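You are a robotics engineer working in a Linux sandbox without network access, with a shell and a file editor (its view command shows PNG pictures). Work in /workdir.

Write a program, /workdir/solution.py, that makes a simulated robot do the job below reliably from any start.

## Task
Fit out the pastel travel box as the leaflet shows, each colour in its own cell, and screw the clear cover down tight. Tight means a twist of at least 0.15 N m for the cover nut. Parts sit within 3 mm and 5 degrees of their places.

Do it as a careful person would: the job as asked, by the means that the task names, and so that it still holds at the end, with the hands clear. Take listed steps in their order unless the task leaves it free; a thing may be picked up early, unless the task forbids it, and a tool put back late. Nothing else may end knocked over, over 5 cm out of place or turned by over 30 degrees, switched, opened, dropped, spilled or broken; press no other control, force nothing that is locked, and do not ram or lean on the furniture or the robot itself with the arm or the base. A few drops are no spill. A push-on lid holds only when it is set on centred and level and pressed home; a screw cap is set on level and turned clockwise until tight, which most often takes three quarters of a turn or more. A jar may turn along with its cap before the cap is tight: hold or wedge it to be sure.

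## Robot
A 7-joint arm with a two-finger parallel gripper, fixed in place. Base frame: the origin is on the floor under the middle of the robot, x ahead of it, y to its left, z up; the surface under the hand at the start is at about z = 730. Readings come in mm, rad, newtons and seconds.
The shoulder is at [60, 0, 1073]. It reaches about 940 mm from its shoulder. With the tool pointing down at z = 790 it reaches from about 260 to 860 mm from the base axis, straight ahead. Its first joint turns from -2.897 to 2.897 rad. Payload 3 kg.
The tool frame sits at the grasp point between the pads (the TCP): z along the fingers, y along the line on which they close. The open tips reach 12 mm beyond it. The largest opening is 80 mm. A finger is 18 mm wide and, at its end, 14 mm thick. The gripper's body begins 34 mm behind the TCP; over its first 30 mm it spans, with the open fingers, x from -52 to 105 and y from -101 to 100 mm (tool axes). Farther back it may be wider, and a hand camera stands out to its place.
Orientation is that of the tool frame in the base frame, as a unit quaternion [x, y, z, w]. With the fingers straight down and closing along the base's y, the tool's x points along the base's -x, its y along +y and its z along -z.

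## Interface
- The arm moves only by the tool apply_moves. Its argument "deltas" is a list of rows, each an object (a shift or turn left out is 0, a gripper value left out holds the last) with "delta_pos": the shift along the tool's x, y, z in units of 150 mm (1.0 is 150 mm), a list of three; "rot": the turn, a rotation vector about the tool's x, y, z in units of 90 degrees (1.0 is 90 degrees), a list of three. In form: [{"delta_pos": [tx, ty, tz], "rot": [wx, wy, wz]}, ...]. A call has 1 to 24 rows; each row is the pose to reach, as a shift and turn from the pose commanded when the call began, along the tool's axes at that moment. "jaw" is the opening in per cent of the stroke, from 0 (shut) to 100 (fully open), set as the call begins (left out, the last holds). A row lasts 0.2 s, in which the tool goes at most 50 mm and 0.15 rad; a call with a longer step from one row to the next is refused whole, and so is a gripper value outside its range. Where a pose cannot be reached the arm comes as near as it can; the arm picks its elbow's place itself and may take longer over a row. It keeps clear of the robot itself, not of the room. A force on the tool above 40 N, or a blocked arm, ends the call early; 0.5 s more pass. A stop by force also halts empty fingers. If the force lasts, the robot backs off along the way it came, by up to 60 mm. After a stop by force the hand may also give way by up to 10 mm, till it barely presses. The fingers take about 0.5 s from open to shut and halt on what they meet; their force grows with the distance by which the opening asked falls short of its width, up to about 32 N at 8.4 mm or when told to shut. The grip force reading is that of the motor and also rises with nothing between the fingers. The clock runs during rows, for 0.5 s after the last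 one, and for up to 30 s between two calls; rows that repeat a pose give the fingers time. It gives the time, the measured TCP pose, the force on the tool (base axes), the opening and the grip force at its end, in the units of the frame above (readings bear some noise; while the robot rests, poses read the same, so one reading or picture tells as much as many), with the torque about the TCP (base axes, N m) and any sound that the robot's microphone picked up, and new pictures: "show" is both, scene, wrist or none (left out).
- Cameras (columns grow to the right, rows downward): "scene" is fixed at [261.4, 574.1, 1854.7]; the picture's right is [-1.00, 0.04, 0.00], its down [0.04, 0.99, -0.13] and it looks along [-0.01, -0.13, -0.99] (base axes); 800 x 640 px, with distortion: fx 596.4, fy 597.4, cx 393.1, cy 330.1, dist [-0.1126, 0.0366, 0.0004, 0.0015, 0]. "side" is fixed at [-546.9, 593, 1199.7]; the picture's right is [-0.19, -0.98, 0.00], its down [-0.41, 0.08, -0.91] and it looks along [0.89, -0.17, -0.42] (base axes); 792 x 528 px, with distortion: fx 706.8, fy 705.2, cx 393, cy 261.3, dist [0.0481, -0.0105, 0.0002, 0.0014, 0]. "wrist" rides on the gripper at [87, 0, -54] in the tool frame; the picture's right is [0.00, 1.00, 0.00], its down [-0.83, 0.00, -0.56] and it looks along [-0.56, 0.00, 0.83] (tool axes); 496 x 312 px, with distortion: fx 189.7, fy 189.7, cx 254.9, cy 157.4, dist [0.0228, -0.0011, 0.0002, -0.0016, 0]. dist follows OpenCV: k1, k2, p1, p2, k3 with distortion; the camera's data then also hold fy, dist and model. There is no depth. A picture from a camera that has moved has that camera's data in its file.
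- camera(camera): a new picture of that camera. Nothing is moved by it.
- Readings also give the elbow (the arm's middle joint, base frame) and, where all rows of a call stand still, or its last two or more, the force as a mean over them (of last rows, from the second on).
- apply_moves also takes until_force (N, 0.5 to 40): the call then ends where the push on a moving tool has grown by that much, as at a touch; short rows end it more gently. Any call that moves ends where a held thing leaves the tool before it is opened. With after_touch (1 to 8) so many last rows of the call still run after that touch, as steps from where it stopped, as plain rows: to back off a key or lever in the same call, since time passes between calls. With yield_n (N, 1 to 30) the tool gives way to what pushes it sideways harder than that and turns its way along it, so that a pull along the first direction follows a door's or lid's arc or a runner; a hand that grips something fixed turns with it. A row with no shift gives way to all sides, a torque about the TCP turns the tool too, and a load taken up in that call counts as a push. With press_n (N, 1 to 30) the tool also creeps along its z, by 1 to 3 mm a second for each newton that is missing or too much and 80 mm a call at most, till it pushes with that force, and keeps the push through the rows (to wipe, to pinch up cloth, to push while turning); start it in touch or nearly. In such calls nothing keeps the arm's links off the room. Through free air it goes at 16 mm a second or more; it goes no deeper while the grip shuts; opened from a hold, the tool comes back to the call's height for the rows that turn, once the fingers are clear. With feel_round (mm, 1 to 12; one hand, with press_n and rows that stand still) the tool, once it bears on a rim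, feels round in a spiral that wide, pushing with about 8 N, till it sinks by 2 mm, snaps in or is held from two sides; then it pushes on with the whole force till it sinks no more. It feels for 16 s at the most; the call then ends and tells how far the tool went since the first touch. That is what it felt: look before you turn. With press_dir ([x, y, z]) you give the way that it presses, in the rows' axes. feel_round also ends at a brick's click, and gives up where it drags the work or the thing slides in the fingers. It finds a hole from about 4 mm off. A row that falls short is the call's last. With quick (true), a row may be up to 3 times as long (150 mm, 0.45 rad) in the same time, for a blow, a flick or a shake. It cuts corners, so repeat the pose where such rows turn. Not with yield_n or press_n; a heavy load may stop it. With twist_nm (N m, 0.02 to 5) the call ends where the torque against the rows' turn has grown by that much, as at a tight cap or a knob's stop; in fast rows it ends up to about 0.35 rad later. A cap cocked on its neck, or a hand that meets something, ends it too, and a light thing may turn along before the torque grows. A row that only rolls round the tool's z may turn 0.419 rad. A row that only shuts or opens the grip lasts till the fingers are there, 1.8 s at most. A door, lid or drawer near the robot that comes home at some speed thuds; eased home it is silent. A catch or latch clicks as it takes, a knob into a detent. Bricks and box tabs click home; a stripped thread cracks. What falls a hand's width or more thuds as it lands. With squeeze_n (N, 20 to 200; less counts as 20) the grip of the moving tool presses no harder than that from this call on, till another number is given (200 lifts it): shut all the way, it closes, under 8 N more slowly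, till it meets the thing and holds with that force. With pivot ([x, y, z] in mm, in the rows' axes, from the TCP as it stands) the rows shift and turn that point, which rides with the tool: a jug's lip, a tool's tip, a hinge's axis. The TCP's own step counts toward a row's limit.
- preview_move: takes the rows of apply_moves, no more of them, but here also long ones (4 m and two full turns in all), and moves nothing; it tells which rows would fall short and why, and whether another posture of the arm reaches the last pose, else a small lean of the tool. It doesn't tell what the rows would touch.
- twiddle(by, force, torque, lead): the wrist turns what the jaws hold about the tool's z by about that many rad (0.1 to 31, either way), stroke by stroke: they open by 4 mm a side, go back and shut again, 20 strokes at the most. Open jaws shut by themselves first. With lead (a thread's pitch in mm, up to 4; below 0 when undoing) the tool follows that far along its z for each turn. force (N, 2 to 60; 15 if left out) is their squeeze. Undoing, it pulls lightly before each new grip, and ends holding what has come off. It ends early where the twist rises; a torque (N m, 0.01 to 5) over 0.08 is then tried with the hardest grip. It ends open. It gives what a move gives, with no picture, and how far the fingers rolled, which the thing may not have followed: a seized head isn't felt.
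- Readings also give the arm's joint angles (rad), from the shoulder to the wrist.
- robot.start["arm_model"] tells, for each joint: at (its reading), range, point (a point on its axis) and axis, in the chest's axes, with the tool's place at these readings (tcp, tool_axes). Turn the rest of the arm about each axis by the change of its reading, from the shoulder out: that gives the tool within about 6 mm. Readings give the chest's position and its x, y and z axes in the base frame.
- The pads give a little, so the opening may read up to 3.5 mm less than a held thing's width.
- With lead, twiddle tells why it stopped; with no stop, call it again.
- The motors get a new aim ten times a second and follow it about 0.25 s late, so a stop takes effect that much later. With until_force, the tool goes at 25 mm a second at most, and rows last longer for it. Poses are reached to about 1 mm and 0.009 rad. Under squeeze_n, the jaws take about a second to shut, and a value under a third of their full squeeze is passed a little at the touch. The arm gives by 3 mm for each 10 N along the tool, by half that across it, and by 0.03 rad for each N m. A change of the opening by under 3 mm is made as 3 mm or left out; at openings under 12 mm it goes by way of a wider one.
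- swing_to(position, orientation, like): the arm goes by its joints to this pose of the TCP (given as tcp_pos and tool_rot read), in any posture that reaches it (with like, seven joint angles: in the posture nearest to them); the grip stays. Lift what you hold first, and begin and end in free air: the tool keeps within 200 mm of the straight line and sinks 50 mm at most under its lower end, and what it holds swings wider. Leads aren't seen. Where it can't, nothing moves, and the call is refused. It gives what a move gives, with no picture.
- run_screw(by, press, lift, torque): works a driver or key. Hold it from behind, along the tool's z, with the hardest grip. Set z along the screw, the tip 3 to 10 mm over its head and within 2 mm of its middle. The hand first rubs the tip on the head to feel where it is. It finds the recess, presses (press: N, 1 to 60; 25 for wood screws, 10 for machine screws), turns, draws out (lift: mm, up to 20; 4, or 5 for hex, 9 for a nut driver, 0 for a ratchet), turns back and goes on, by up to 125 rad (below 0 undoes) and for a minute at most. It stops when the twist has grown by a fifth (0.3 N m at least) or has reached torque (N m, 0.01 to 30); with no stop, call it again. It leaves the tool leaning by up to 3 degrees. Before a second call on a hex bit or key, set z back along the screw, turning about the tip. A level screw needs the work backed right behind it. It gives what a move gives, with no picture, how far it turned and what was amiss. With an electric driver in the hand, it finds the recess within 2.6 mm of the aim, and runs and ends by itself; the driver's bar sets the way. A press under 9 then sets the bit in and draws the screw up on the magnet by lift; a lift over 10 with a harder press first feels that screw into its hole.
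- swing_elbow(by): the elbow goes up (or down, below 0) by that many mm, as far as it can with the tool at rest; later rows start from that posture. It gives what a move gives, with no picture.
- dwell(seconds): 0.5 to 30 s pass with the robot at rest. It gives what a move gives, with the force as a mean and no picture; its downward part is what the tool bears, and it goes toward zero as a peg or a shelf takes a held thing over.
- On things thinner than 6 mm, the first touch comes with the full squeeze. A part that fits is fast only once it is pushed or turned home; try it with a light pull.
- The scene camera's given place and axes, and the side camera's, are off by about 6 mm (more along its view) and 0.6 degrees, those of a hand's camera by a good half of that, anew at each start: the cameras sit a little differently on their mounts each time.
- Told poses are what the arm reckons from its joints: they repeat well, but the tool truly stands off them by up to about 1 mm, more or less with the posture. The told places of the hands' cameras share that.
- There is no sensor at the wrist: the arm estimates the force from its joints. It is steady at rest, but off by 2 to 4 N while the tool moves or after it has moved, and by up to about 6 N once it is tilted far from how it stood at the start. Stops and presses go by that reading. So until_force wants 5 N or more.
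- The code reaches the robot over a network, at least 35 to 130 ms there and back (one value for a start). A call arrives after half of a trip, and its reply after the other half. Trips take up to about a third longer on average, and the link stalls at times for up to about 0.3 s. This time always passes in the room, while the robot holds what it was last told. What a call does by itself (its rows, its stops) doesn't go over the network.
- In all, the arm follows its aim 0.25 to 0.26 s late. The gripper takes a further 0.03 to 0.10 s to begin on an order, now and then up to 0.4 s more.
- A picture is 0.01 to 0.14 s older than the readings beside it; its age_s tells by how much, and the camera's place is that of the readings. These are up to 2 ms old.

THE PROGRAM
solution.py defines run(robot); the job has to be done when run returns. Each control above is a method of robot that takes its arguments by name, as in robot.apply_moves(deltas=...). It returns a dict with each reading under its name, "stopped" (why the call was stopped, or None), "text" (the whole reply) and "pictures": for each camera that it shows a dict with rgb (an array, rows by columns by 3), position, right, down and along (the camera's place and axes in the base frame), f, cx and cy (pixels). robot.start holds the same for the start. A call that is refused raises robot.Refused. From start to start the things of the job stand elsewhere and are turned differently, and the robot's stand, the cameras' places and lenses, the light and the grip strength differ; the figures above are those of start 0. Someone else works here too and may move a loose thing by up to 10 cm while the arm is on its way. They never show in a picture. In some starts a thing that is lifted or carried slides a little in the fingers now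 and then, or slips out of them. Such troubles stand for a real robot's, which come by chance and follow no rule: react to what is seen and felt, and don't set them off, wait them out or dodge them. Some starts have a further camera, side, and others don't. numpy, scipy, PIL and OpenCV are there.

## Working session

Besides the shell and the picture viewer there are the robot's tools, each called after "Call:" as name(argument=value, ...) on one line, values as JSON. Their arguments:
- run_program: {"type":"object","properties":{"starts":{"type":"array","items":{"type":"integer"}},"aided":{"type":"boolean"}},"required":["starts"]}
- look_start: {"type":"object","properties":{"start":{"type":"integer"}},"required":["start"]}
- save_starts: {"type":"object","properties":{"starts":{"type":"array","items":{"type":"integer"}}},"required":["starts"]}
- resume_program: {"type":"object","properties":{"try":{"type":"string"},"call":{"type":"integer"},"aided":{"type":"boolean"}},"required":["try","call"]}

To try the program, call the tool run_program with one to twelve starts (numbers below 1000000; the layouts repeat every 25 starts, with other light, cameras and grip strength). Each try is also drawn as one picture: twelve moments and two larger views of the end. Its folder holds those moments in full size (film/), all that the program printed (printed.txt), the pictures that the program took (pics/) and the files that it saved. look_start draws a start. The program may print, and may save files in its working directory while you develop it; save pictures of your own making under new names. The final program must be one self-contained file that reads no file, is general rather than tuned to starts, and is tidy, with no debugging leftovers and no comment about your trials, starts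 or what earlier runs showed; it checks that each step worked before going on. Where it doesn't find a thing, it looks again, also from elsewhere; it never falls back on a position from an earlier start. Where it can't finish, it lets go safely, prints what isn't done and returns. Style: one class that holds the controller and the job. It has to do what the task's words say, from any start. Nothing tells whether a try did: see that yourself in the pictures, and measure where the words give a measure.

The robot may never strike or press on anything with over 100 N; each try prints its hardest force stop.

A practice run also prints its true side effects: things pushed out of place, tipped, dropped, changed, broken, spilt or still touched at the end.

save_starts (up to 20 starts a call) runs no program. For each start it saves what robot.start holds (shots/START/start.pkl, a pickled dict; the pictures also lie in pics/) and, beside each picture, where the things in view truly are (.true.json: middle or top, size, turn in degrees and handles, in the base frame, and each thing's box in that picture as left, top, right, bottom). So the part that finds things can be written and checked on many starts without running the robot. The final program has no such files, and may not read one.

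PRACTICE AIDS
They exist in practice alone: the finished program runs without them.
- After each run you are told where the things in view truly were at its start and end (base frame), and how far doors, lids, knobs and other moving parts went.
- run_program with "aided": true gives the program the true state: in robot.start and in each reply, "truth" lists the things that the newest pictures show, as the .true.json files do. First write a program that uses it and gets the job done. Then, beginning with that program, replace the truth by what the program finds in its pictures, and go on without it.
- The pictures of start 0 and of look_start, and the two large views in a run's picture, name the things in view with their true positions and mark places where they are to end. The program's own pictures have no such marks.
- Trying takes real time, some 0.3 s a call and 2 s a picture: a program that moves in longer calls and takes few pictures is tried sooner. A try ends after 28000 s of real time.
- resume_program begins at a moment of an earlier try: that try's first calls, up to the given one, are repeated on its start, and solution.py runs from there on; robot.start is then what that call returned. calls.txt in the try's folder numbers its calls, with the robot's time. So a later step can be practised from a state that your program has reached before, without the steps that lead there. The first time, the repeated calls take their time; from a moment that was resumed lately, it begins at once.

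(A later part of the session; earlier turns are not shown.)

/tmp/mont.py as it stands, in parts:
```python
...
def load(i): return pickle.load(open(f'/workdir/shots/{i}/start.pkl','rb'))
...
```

View /tmp/m0.png

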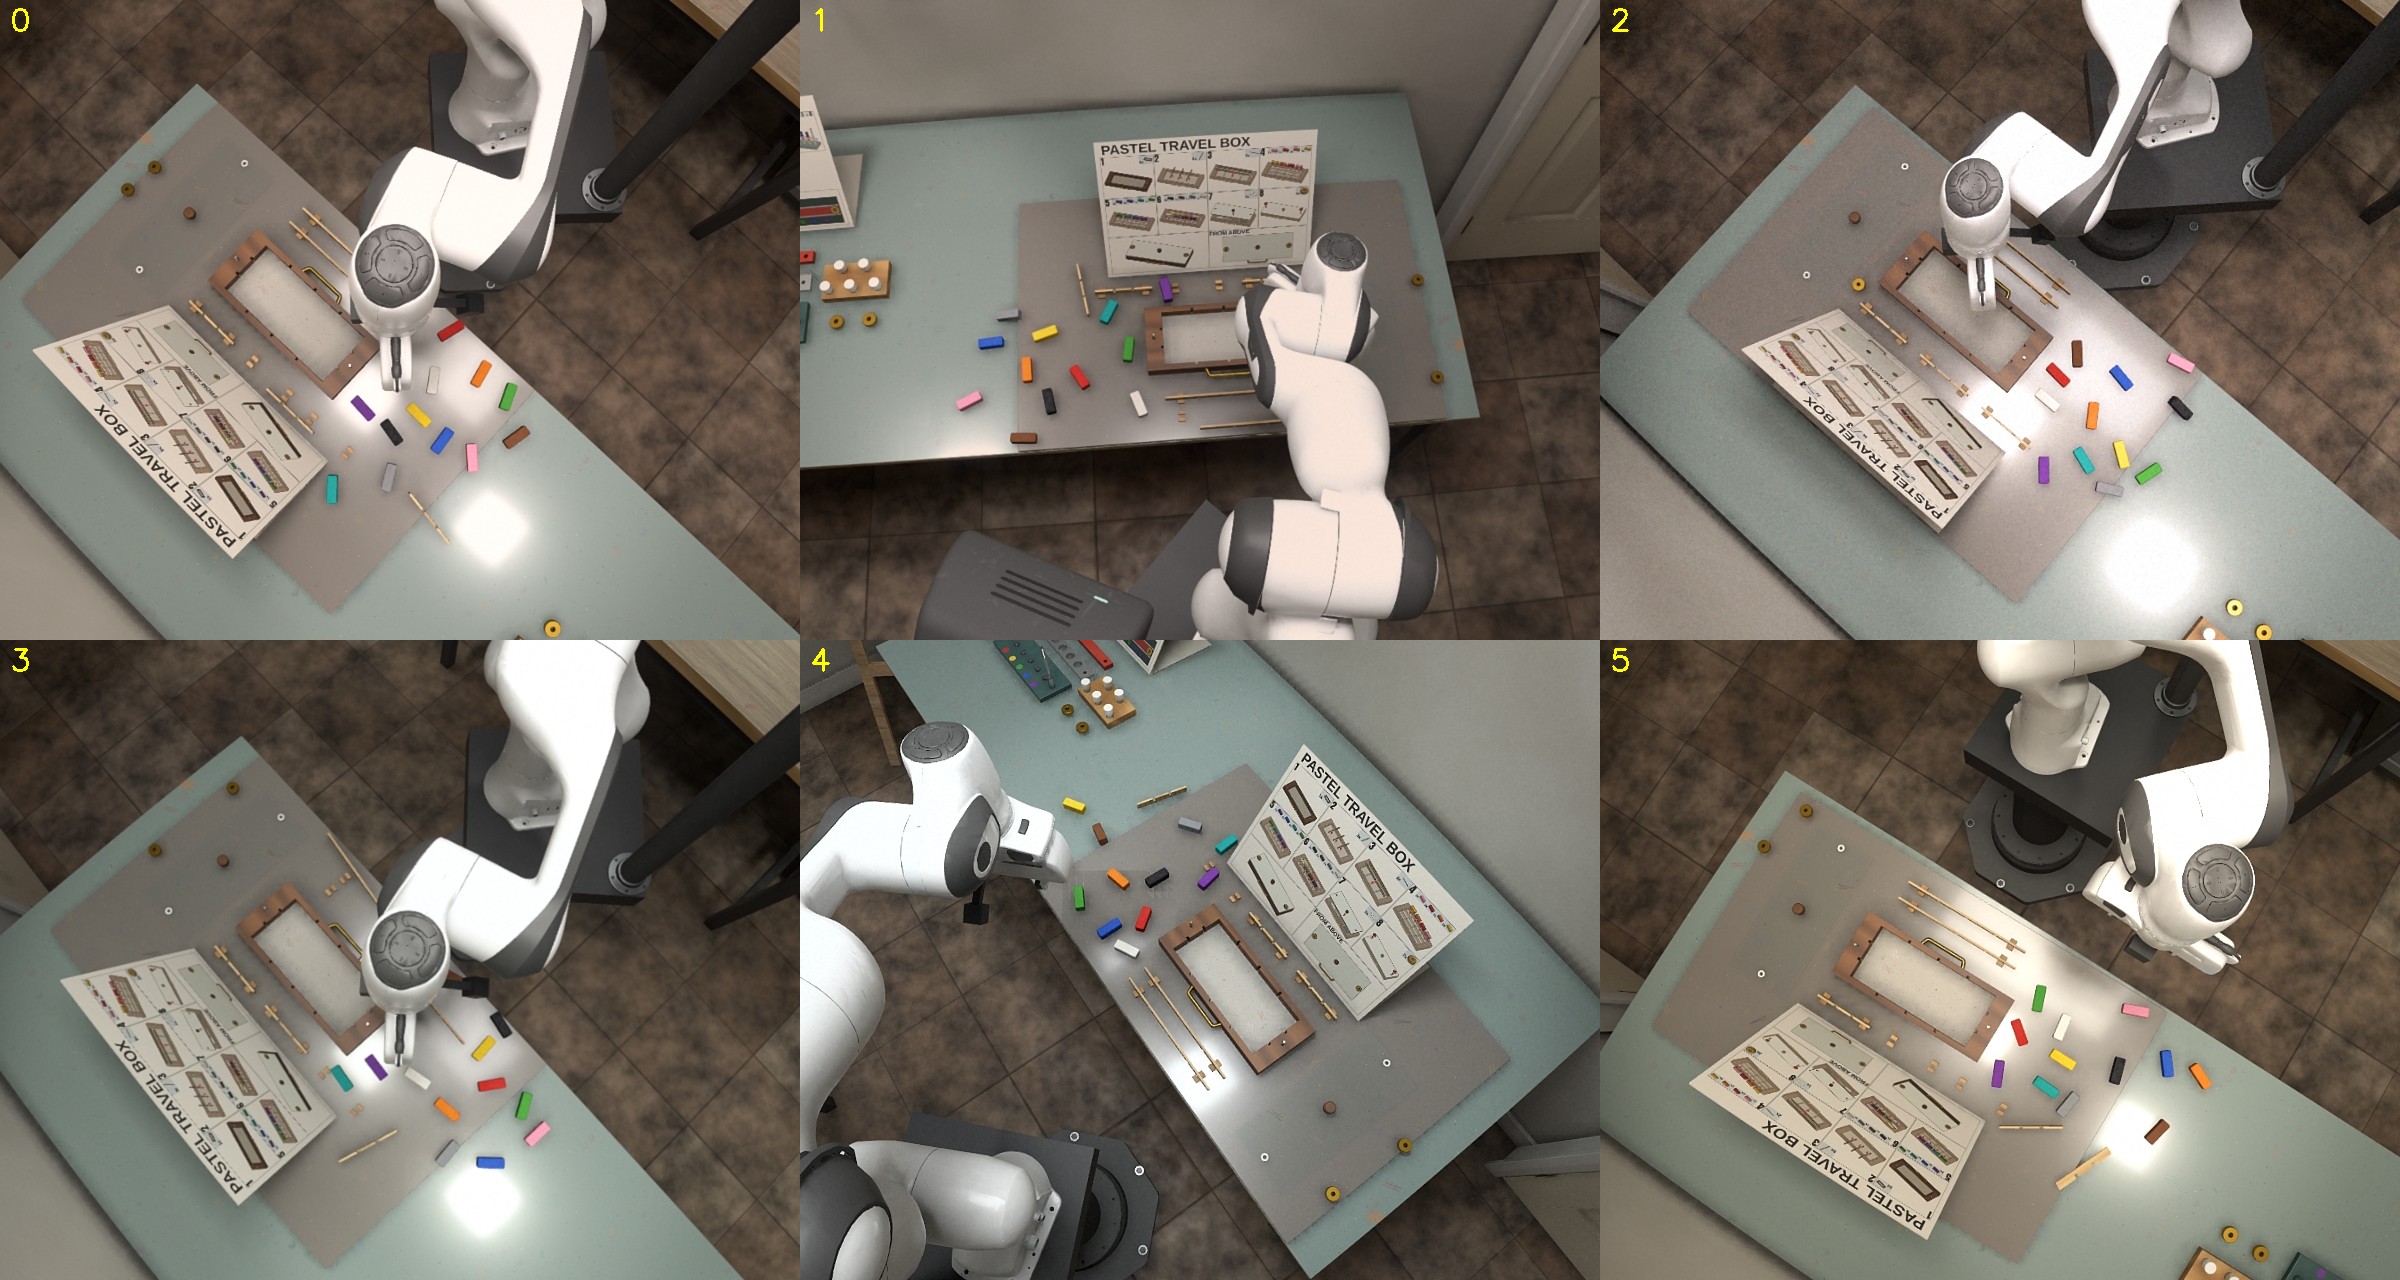

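View /tmp/m1.png

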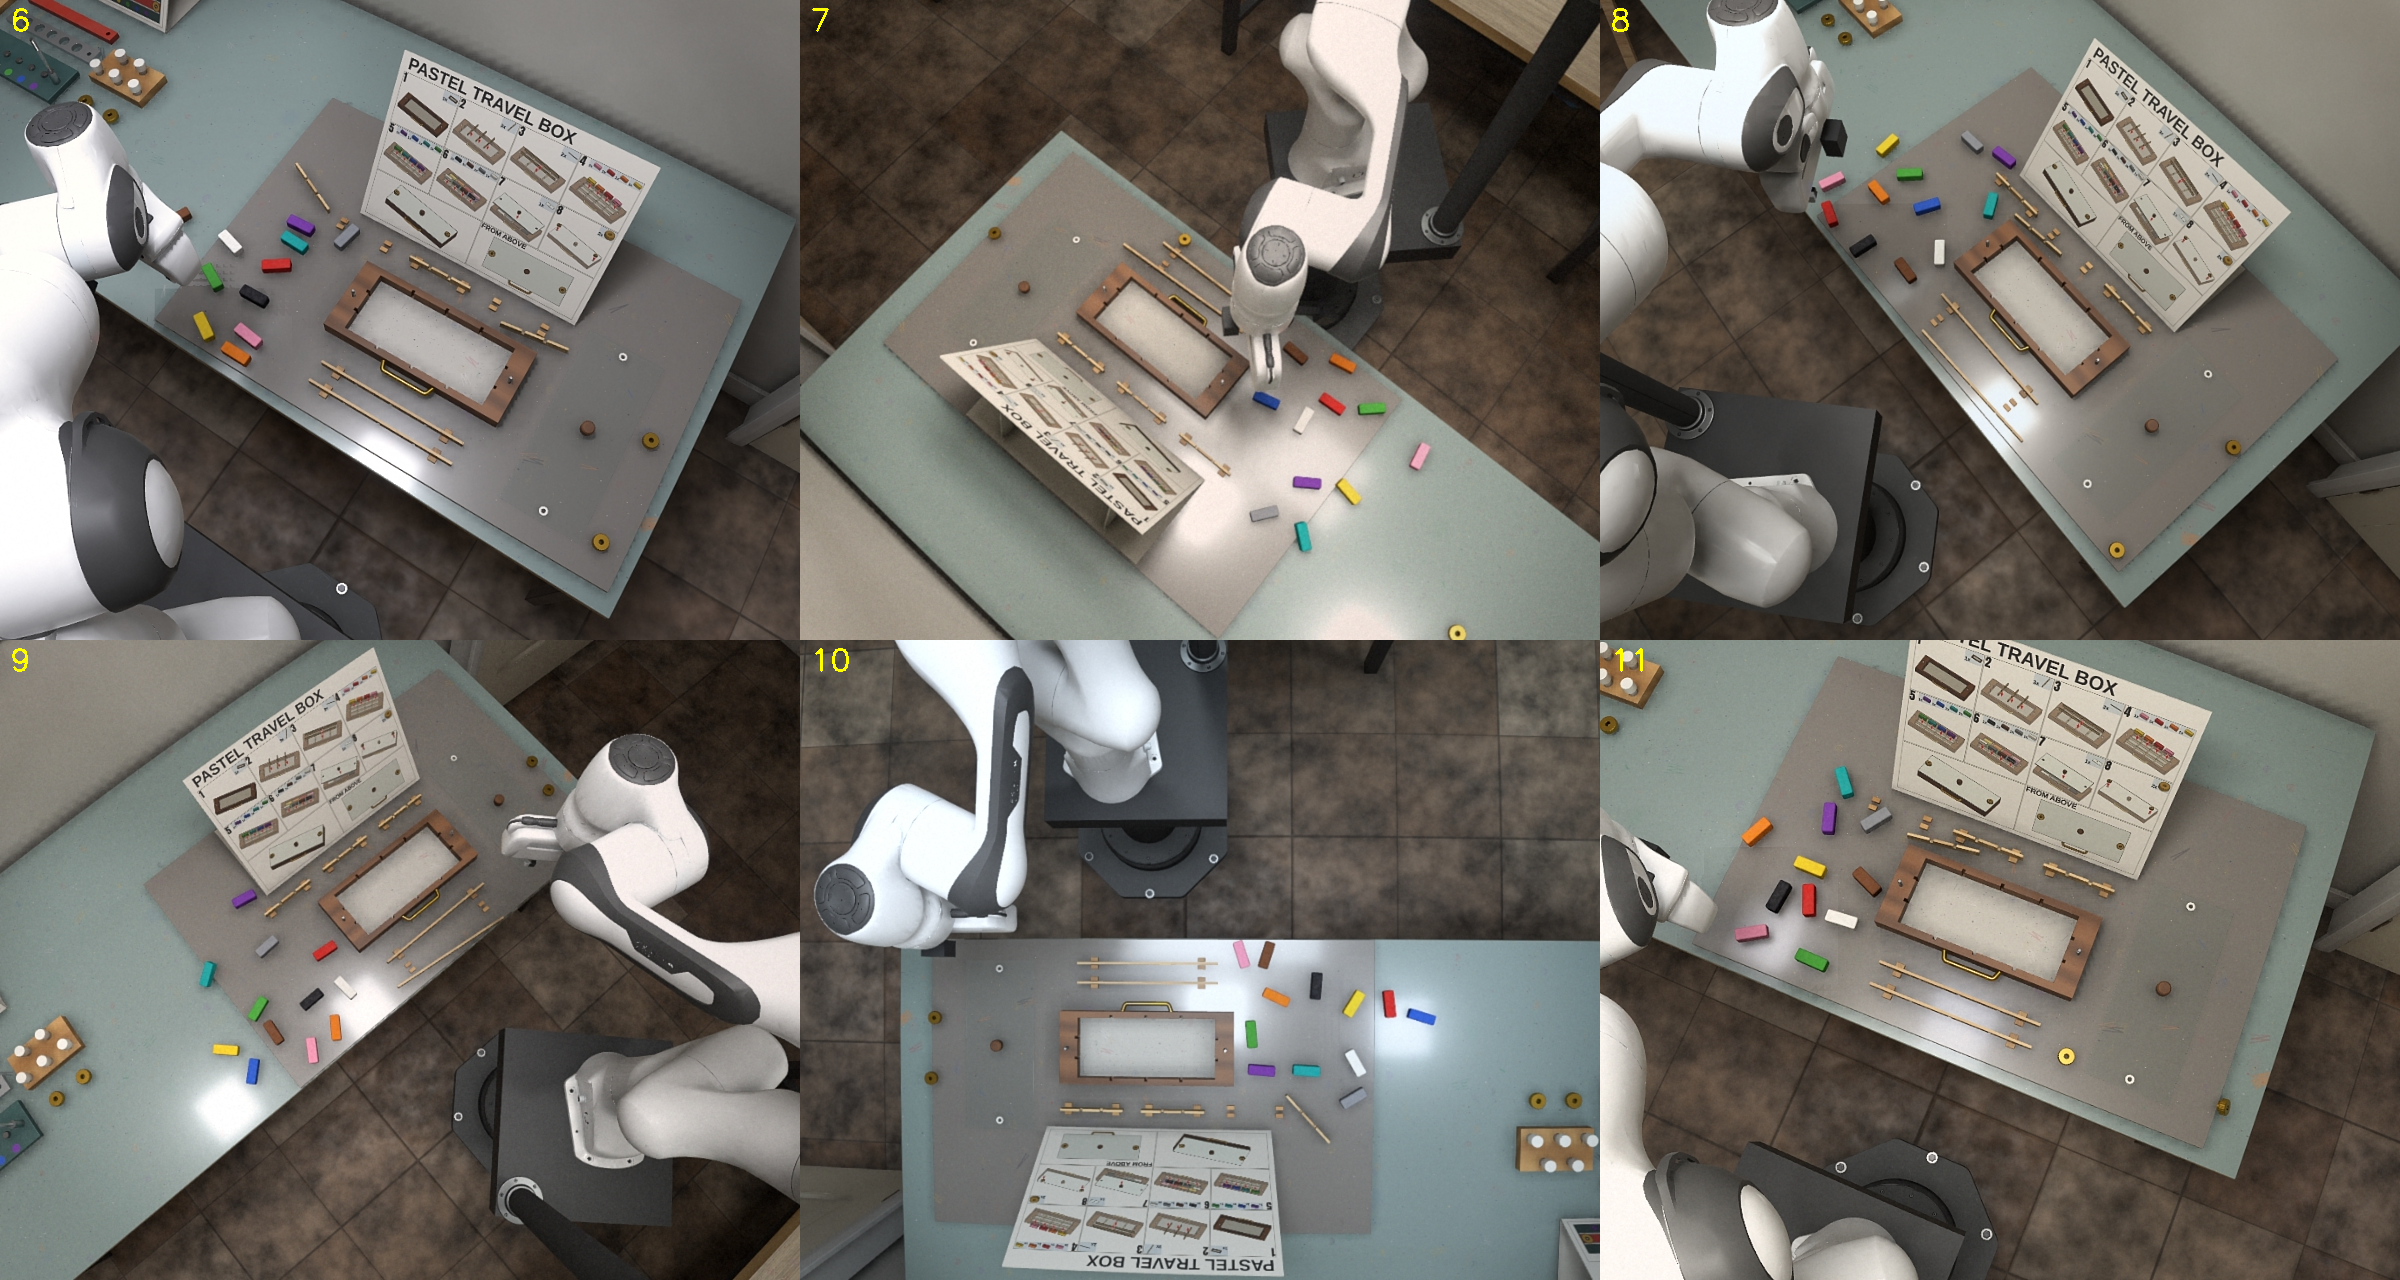

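View /tmp/m2.png

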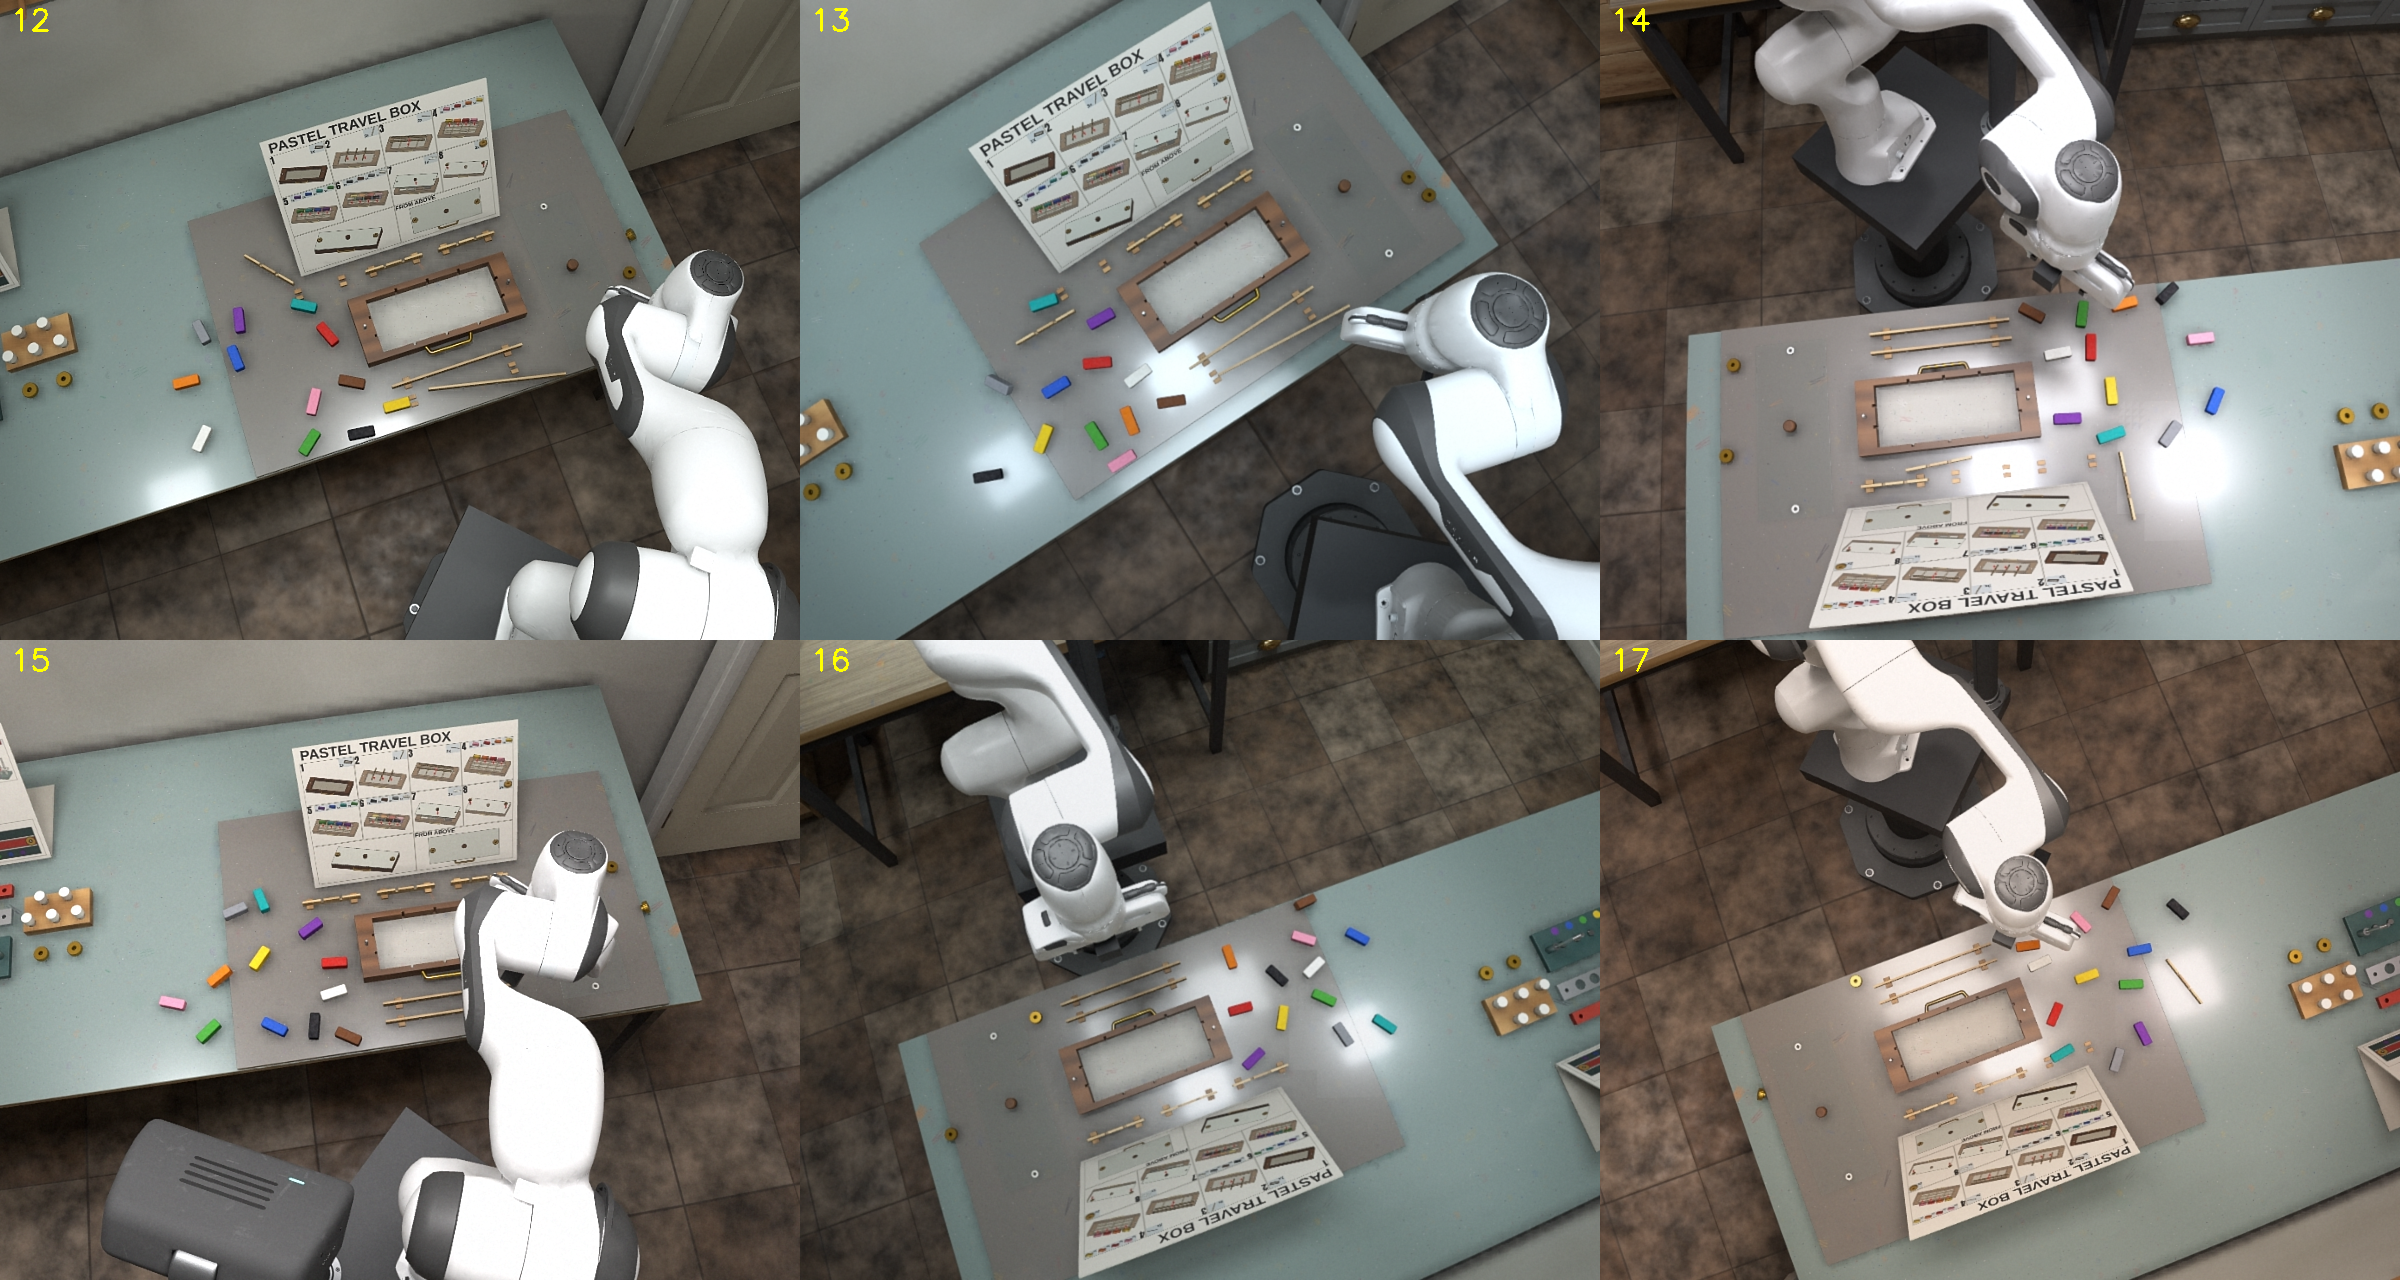

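View /tmp/m3.png

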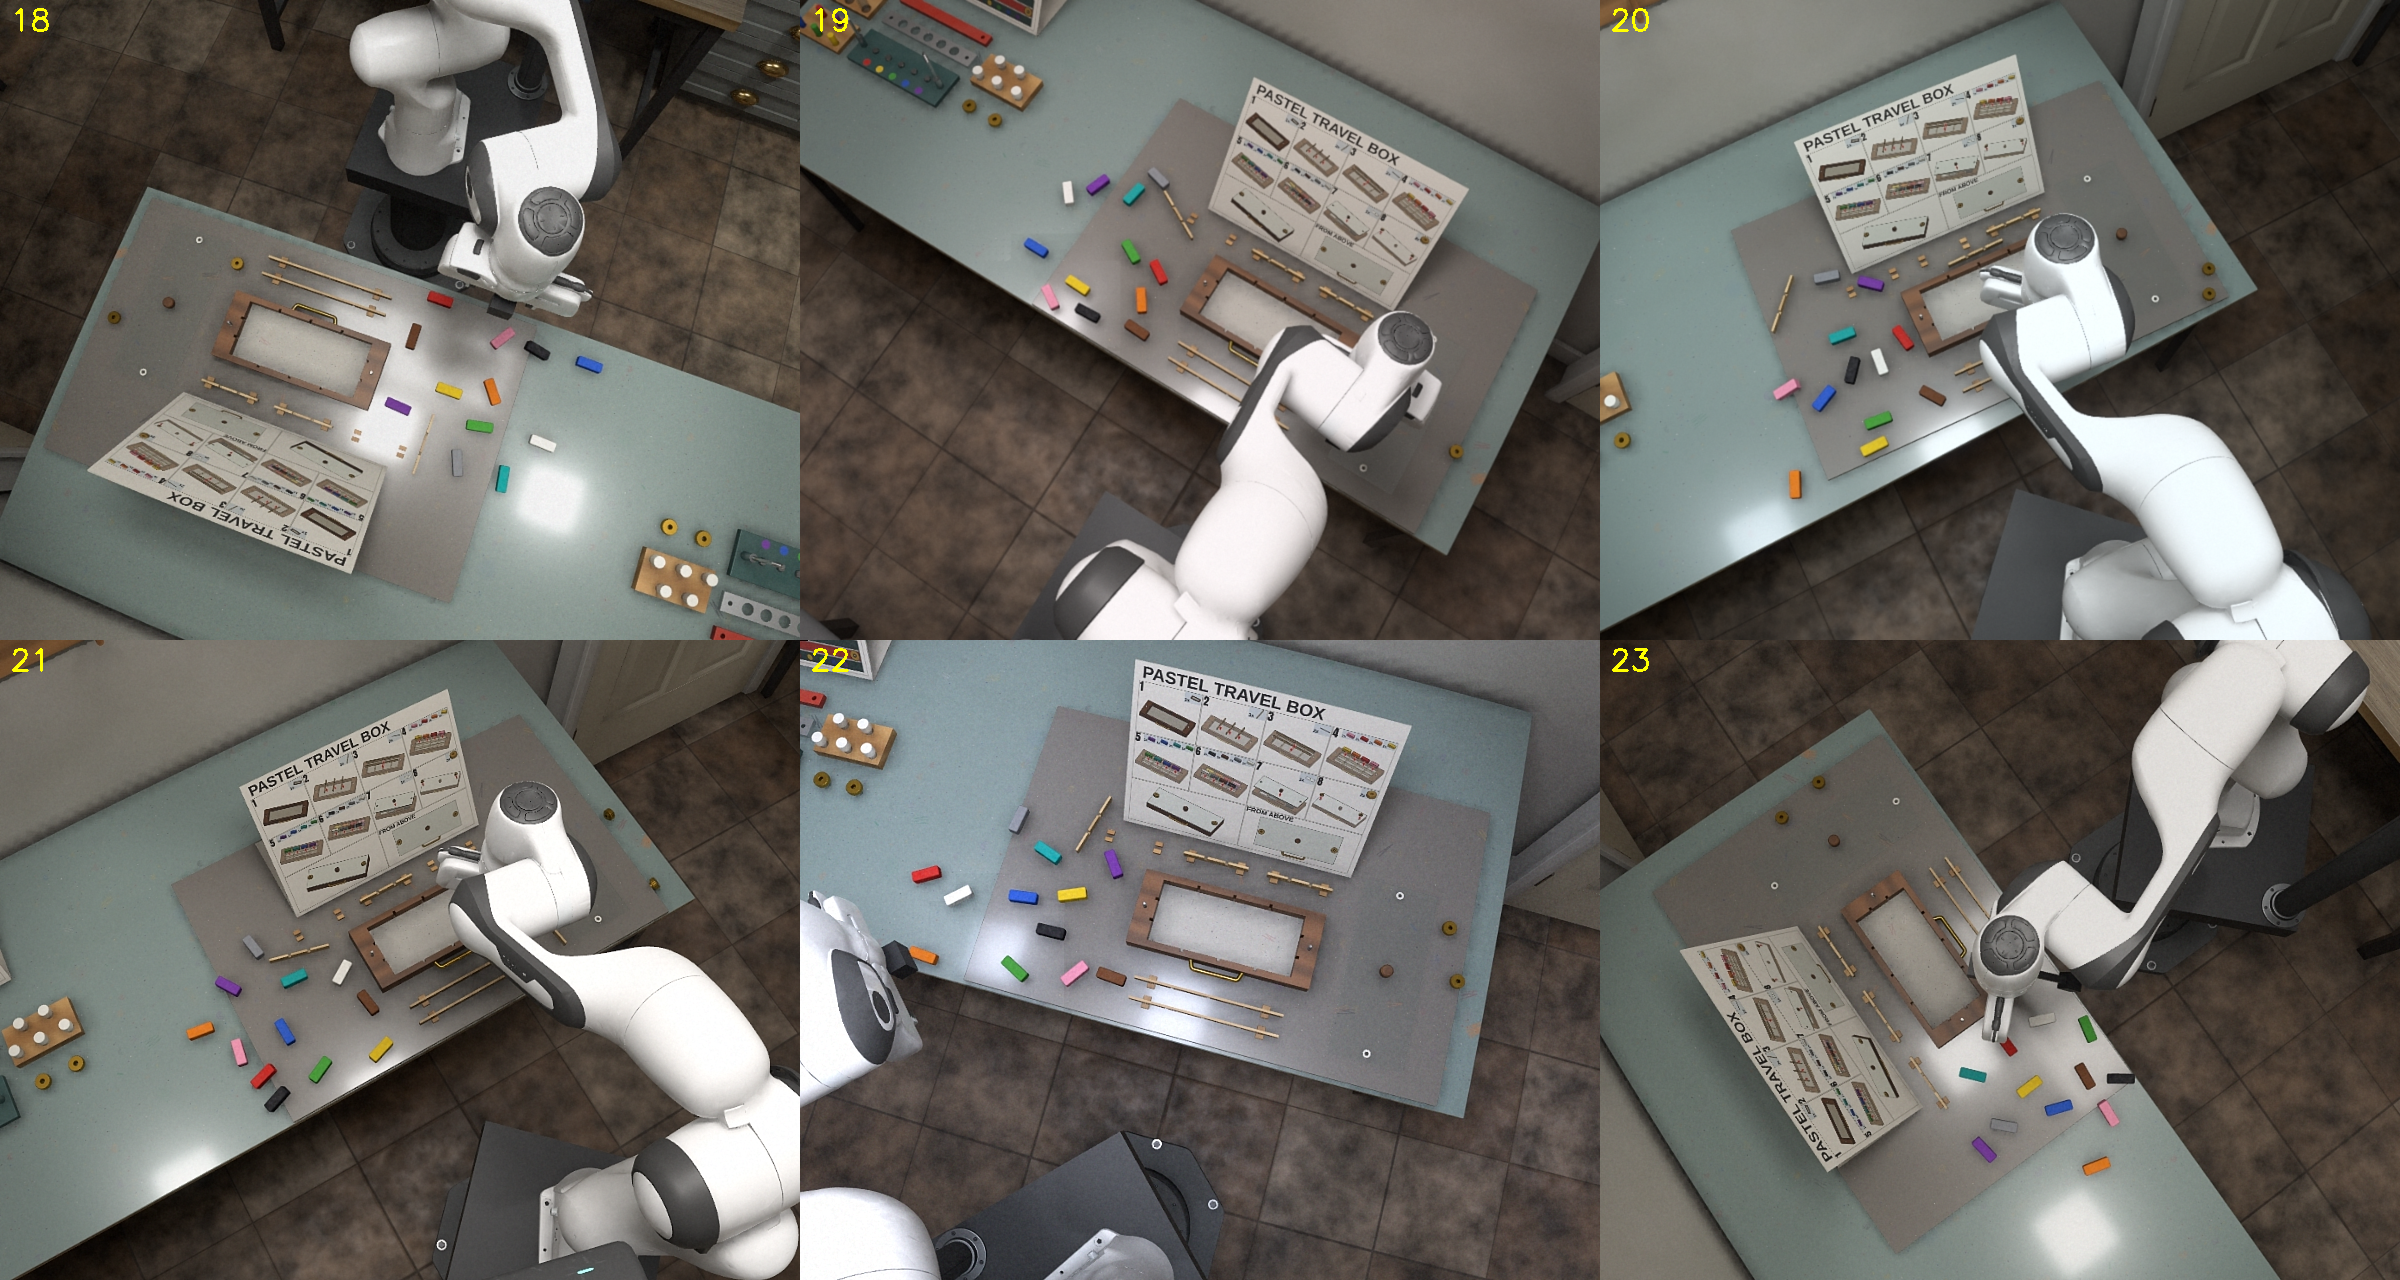

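```bash
cd /workdir; cat > /tmp/tr.py <<'E'
import json, numpy as np, glob
for i in range(25):
    al={}
    for j in (i,i+25):
      for f in glob.glob(f'/workdir/shots/{j}/pics/*.true.json'):
        for x in json.load(open(f))['things']:
            al[(x['name'],tuple(x['centre']))]=x
    b=[x for x in al.values() if 'box' in x['name']][0]
    a=np.radians(b['yaw']); R=np.array([[np.cos(a),np.sin(a)],[-np.sin(a),np.cos(a)]])
    s=f"{i} box {b['centre']} {b['yaw']} n={sum('pastel' in k[0] for k in al)-1} "
    for x in al.values():
        if x is b: continue
        p=R@(np.array(x['centre'][:2])-b['centre'][:2])
        if 'jumbo' in x['name']:
            if x['tilt']==0: continue
        s+=f"| {x['name'][:5]} {p[0]:.0f},{p[1]:.0f},{x['centre'][2]:.0f} y{(x['yaw']-b['yaw']+180)%360-180:.0f} t{x['tilt']} r{np.hypot(*x['centre'][:2]):.0f}"
    print(s)
print({k[0] for k in al})
E
python3 /tmp/tr.py
```

```text
0 box [429.0, 387.0, 764.0] -45.0 n=10 | short -431,112,745 y171 t8 r797| short -117,144,747 y0 t0 r726| short 104,128,747 y0 t0 r718| long  1,-145,747 y0 t0 r433| long  -0,-109,747 y0 t0 r469
1 box [429.0, 387.0, 764.0] -45.0 n=10 | short -200,128,747 y0 t0 r725| short -284,136,747 y-81 t0 r757| short 104,128,747 y0 t0 r718| long  63,-172,747 y-180 t0 r416| long  -0,-109,747 y0 t0 r469| jumbo -437,93,745 y178 t13 r784
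2 box [436.0, 391.0, 764.0] -44.0 n=10 | short -199,129,747 y0 t0 r730| short -47,128,747 y0 t0 r712| short 104,127,747 y0 t0 r726| long  -1,-146,747 y0 t0 r440| long  -1,-110,747 y0 t0 r476
3 box [429.0, 387.0, 764.0] -45.0 n=10 | short -306,155,747 y-104 t0 r782| short -47,128,747 y0 t0 r705| short 104,128,747 y0 t0 r718| long  60,-163,747 y173 t0 r423| long  -158,-105,747 y-3 t0 r489
4 box [493.0, -323.0, 764.0] -135.0 n=10 | short -451,148,738 y-101 t0 r923| short -47,128,747 y0 t0 r725| short 104,128,747 y0 t0 r705| long  1,-145,747 y0 t0 r448| long  -0,-109,747 y0 t0 r483
5 box [590.0, 63.0, 764.0] -89.0 n=17 | short -432,143,739 y65 t101 r879| short -307,126,747 y31 t0 r802| short 104,128,747 y0 t0 r721| long  0,-145,747 y0 t0 r449| long  0,-109,747 y0 t0 r485
6 box [598.0, 24.0, 764.0] -89.0 n=13 | short -331,159,747 y-26 t0 r832| short -49,127,747 y0 t0 r728| short 142,107,747 y-173 t0 r716| long  0,-146,747 y0 t0 r452| long  0,-110,747 y0 t0 r488| short -331,160,747 y-26 t0 r833| short -48,127,747 y0 t0 r728
7 box [415.0, 360.0, 764.0] -45.0 n=10 | short -202,127,747 y0 t0 r694| short -49,127,747 y0 t0 r675| short 103,129,747 y0 t0 r691| long  1,-145,747 y0 t0 r405| long  59,-97,747 y3 t0 r462| jumbo -443,12,744 y172 t11 r691| jumbo -428,128,747 y142 t18 r780
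8 box [419.0, 422.0, 764.0] -44.0 n=10 | short -201,127,747 y0 t0 r747| short -110,101,747 y5 t0 r703| short 103,128,747 y0 t0 r731| long  31,-175,747 y-178 t0 r422| long  0,-110,747 y0 t0 r485
9 box [442.0, 446.0, 764.0] -45.0 n=10 | short -200,128,747 y0 t0 r783| short -47,128,747 y0 t0 r758| short 105,127,747 y0 t0 r762| long  -17,-175,747 y174 t0 r453| long  -0,-109,747 y0 t0 r519| jumbo -423,106,748 y31 t20 r848
10 box [577.0, 70.0, 764.0] -90.0 n=10 | short -297,139,747 y-47 t0 r805| short -48,128,747 y0 t0 r715| short 104,128,747 y0 t0 r706| long  -0,-145,747 y0 t0 r438| long  -0,-109,747 y0 t0 r473| jumbo -447,-72,739 y-83 t90 r723
11 box [594.0, 15.0, 764.0] -89.0 n=10 | short -113,104,747 y7 t0 r708| short -47,128,747 y0 t0 r724| short 105,127,747 y0 t0 r728| long  -1,-145,747 y0 t0 r449| long  0,-109,747 y0 t0 r485
12 box [465.0, 422.0, 764.0] -45.0 n=10 | short -287,195,747 y-49 t0 r861| short -49,128,747 y0 t0 r755| short 104,128,747 y0 t0 r767| long  59,-163,747 y168 t0 r473| long  -1,-110,747 y0 t0 r518| jumbo -448,115,739 y-78 t90 r851
13 box [538.0, 472.0, 764.0] -44.0 n=11 | short -300,94,747 y-4 t0 r843| short -46,128,747 y0 t0 r841| short 105,127,747 y0 t0 r856| long  35,-160,747 y-6 t0 r561| long  0,-110,747 y0 t0 r607| jumbo -423,55,747 y121 t24 r851
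14 box [359.0, 458.0, 764.0] -45.0 n=10 | short -298,177,747 y92 t0 r840| short 24,102,747 y5 t0 r681| short 105,127,747 y0 t0 r706| long  -0,-146,747 y0 t0 r438| long  -0,-110,747 y0 t0 r473
15 box [465.0, 352.0, 764.0] -45.0 n=10 | short -199,127,747 y0 t0 r715| short -48,127,747 y0 t0 r706| short 105,127,747 y0 t0 r729| long  -0,-146,747 y0 t0 r439| long  -0,-110,747 y0 t0 r474| jumbo -438,-2,745 y-150 t12 r678
16 box [579.0, 18.0, 764.0] -90.0 n=10 | short -199,129,747 y0 t0 r741| short -47,128,747 y0 t0 r710| short 105,128,747 y0 t0 r712| long  -0,-145,747 y0 t0 r434| long  -0,-109,747 y0 t0 r470
17 box [535.0, 422.0, 764.0] -45.0 n=10 | short -484,72,738 y-73 t0 r851| short -48,129,747 y0 t0 r806| short 104,128,747 y0 t0 r825| long  -0,-144,747 y0 t0 r538| long  -0,-109,747 y0 t0 r573
18 box [543.0, -72.0, 764.0] -90.0 n=10 | short -280,99,747 y90 t0 r675| short -49,128,747 y0 t0 r671| short 103,129,747 y0 t0 r694| long  1,-145,747 y0 t0 r405| long  1,-109,747 y0 t0 r440| jumbo -443,110,739 y-82 t90 r751
19 box [577.0, 120.0, 764.0] -90.0 n=10 | short -272,117,747 y-30 t0 r797| short -48,128,747 y0 t0 r725| short 104,128,747 y0 t0 r705| long  -0,-145,747 y0 t0 r448| long  -0,-109,747 y0 t0 r483| jumbo -452,93,739 y72 t90 r881
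20 box [499.0, 362.0, 764.0] -48.0 n=10 | short -376,158,747 y-129 t0 r831| short 7,97,747 y-178 t0 r714| short 103,128,747 y0 t0 r760| long  -0,-145,747 y0 t0 r472| long  0,-109,747 y0 t0 r508| jumbo -427,-5,747 y3 t18 r708
21 box [500.0, 387.0, 764.0] -45.0 n=10 | short -261,91,747 y-14 t0 r741| short -48,127,747 y0 t0 r755| short 188,-89,747 y-83 t0 r601| long  -0,-146,747 y0 t0 r488| long  -0,-109,747 y0 t0 r524| jumbo -429,-91,746 y-167 t16 r640| jumbo -448,-25,739 y-100 t90 r706
22 box [480.0, 414.0, 764.0] -45.0 n=10 | short -279,140,747 y-104 t0 r806| short -49,128,747 y0 t0 r760| short 104,128,747 y0 t0 r775| long  -0,-144,747 y0 t0 r490| long  -0,-109,747 y0 t0 r525
23 box [507.0, 389.0, 764.0] -44.0 n=10 | short -199,129,747 y0 t0 r768| short -47,128,747 y0 t0 r762| short 105,128,747 y0 t0 r785| long  -0,-145,747 y0 t0 r496| long  -0,-109,747 y0 t0 r531| jumbo -441,-108,744 y176 t12 r629
24 box [424.0, 350.0, 764.0] -43.0 n=10 | short -200,128,747 y0 t0 r685| short -48,128,747 y0 t0 r673| short 104,127,747 y0 t0 r695| long  -1,-146,747 y0 t0 r406| long  -1,-109,747 y0 t0 r442| jumbo -431,127,746 y160 t15 r762
{'jumbo pastel', 'long divider', 'short divider', 'pastel travel box'}
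```

```bash
mkdir -p /workdir/dev; cd /workdir; cat > dev/base.py <<'E'
import numpy as np, cv2, pickle, time
from scipy.spatial.transform import Rotation as Rot
def down(yaw):
    c,s=np.cos(yaw),np.sin(yaw)
    return np.array([[c,s,0],[s,-c,0],[0,0,-1.]])   # tool x at azimuth yaw
class B:
    def __init__(s,robot):
        s.r=robot; s.log=[]; s.take(robot.start)
    def take(s,o):
        s.o=o; s.p=np.array(o['tcp_pos'],float); s.R=Rot.from_quat(o['tool_rot']).as_matrix(); return o
    def go(s,p,R=None,step=40,astep=.13,hold=0,**kw):
        R=s.R if R is None else R
        while True:
            d=s.R.T@(np.array(p,float)-s.p); w=Rot.from_matrix(s.R.T@R).as_rotvec()
            n=max(1,int(np.ceil(max(np.linalg.norm(d)/step,np.linalg.norm(w)/astep))))
            m=min(n,24-hold)
            rows=[{'delta_pos':list(d*(i+1)/n/150),'rot':list(w*(i+1)/n/(np.pi/2))} for i in range(m)]
            if m==n: rows+=[rows[-1]]*hold
            o=s.take(s.r.apply_moves(deltas=rows,**kw))
            if m==n or o['stopped']: break
        print('go',np.round(p,1),'err',np.round(s.p-p,2),np.round(Rot.from_matrix(s.R@R.T).as_rotvec(),4),o['stopped'],o['time_s'],o['ft_force'],o['joint angles'],o['width'])
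        return o
    def pic(s,cam='wrist',tag=''):
        o=s.r.camera(camera=cam); d=dict(o['pictures'][cam]); d['tcp']=s.p.copy(); d['R']=s.R.copy(); d['tag']=tag; d['cam']=cam; d['q']=s.o['joint angles']; d['width']=s.o['width']
        s.log.append(d); return o
    def save(s,n='log.pkl'): pickle.dump(s.log,open(n,'wb'))
E
cat dev/base.py > solution.py; cat >> solution.py <<'E'
def run(robot):
    b=B(robot)
    t=[x for x in robot.start['truth'] if 'box' in x['name']][0] if isinstance(robot.start['truth'],list) else None
    print(robot.start['truth'])
    a=np.radians(t['yaw']); c=np.array(t['centre'],float); c[2]=739
    Rb=Rot.from_euler('z',a).as_matrix()
    W=lambda x,y,z: c+Rb@np.array([x,y,z],float)
    b.go(W(0,-150,300),down(a-np.pi/2)); o=b.pic(); print({k:v for k,v in o.items() if k not in('pictures','truth')})
    b.go(W(0,-330,350),down(a-np.pi/2)); b.pic('scene'); b.pic('side')
    for x,y,z,yw,tl in [(0,-20,150,-90,0),(0,0,100,-90,0),(-100,10,70,-90,0),(0,10,70,-90,0),(100,10,70,-90,0),(100,0,70,-135,0),(100,0,70,-180,0),(0,0,70,-180,0),(0,0,130,-180,0),(0,0,130,-135,0),(0,0,130,-45,0),(0,0,130,0,0),(-100,0,70,0,0),(-140,0,70,-45,0),
                        (0,-100,60,-90,0),(-150,100,60,-90,0),(0,110,60,-90,0),(-130,130,200,-90,25),(0,130,200,-90,25),(130,130,200,-90,25),(100,200,260,-90,25),(-120,200,260,-90,25),(0,0,200,-90,25),(280,0,150,-90,0),(280,0,60,-90,0),(280,-110,50,-90,0),(390,0,50,-90,0),(390,-20,50,-150,0),(-280,0,150,-90,0),(-400,0,100,-90,0)]:
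        b.go(W(x,y,z),down(a+np.radians(yw))@Rot.from_euler('y',-tl,degrees=True).as_matrix()); b.pic(tag=str((x,y,z,yw,tl)))
    print(b.o['text'])
    b.save()
E
```

```text
(no output)
```

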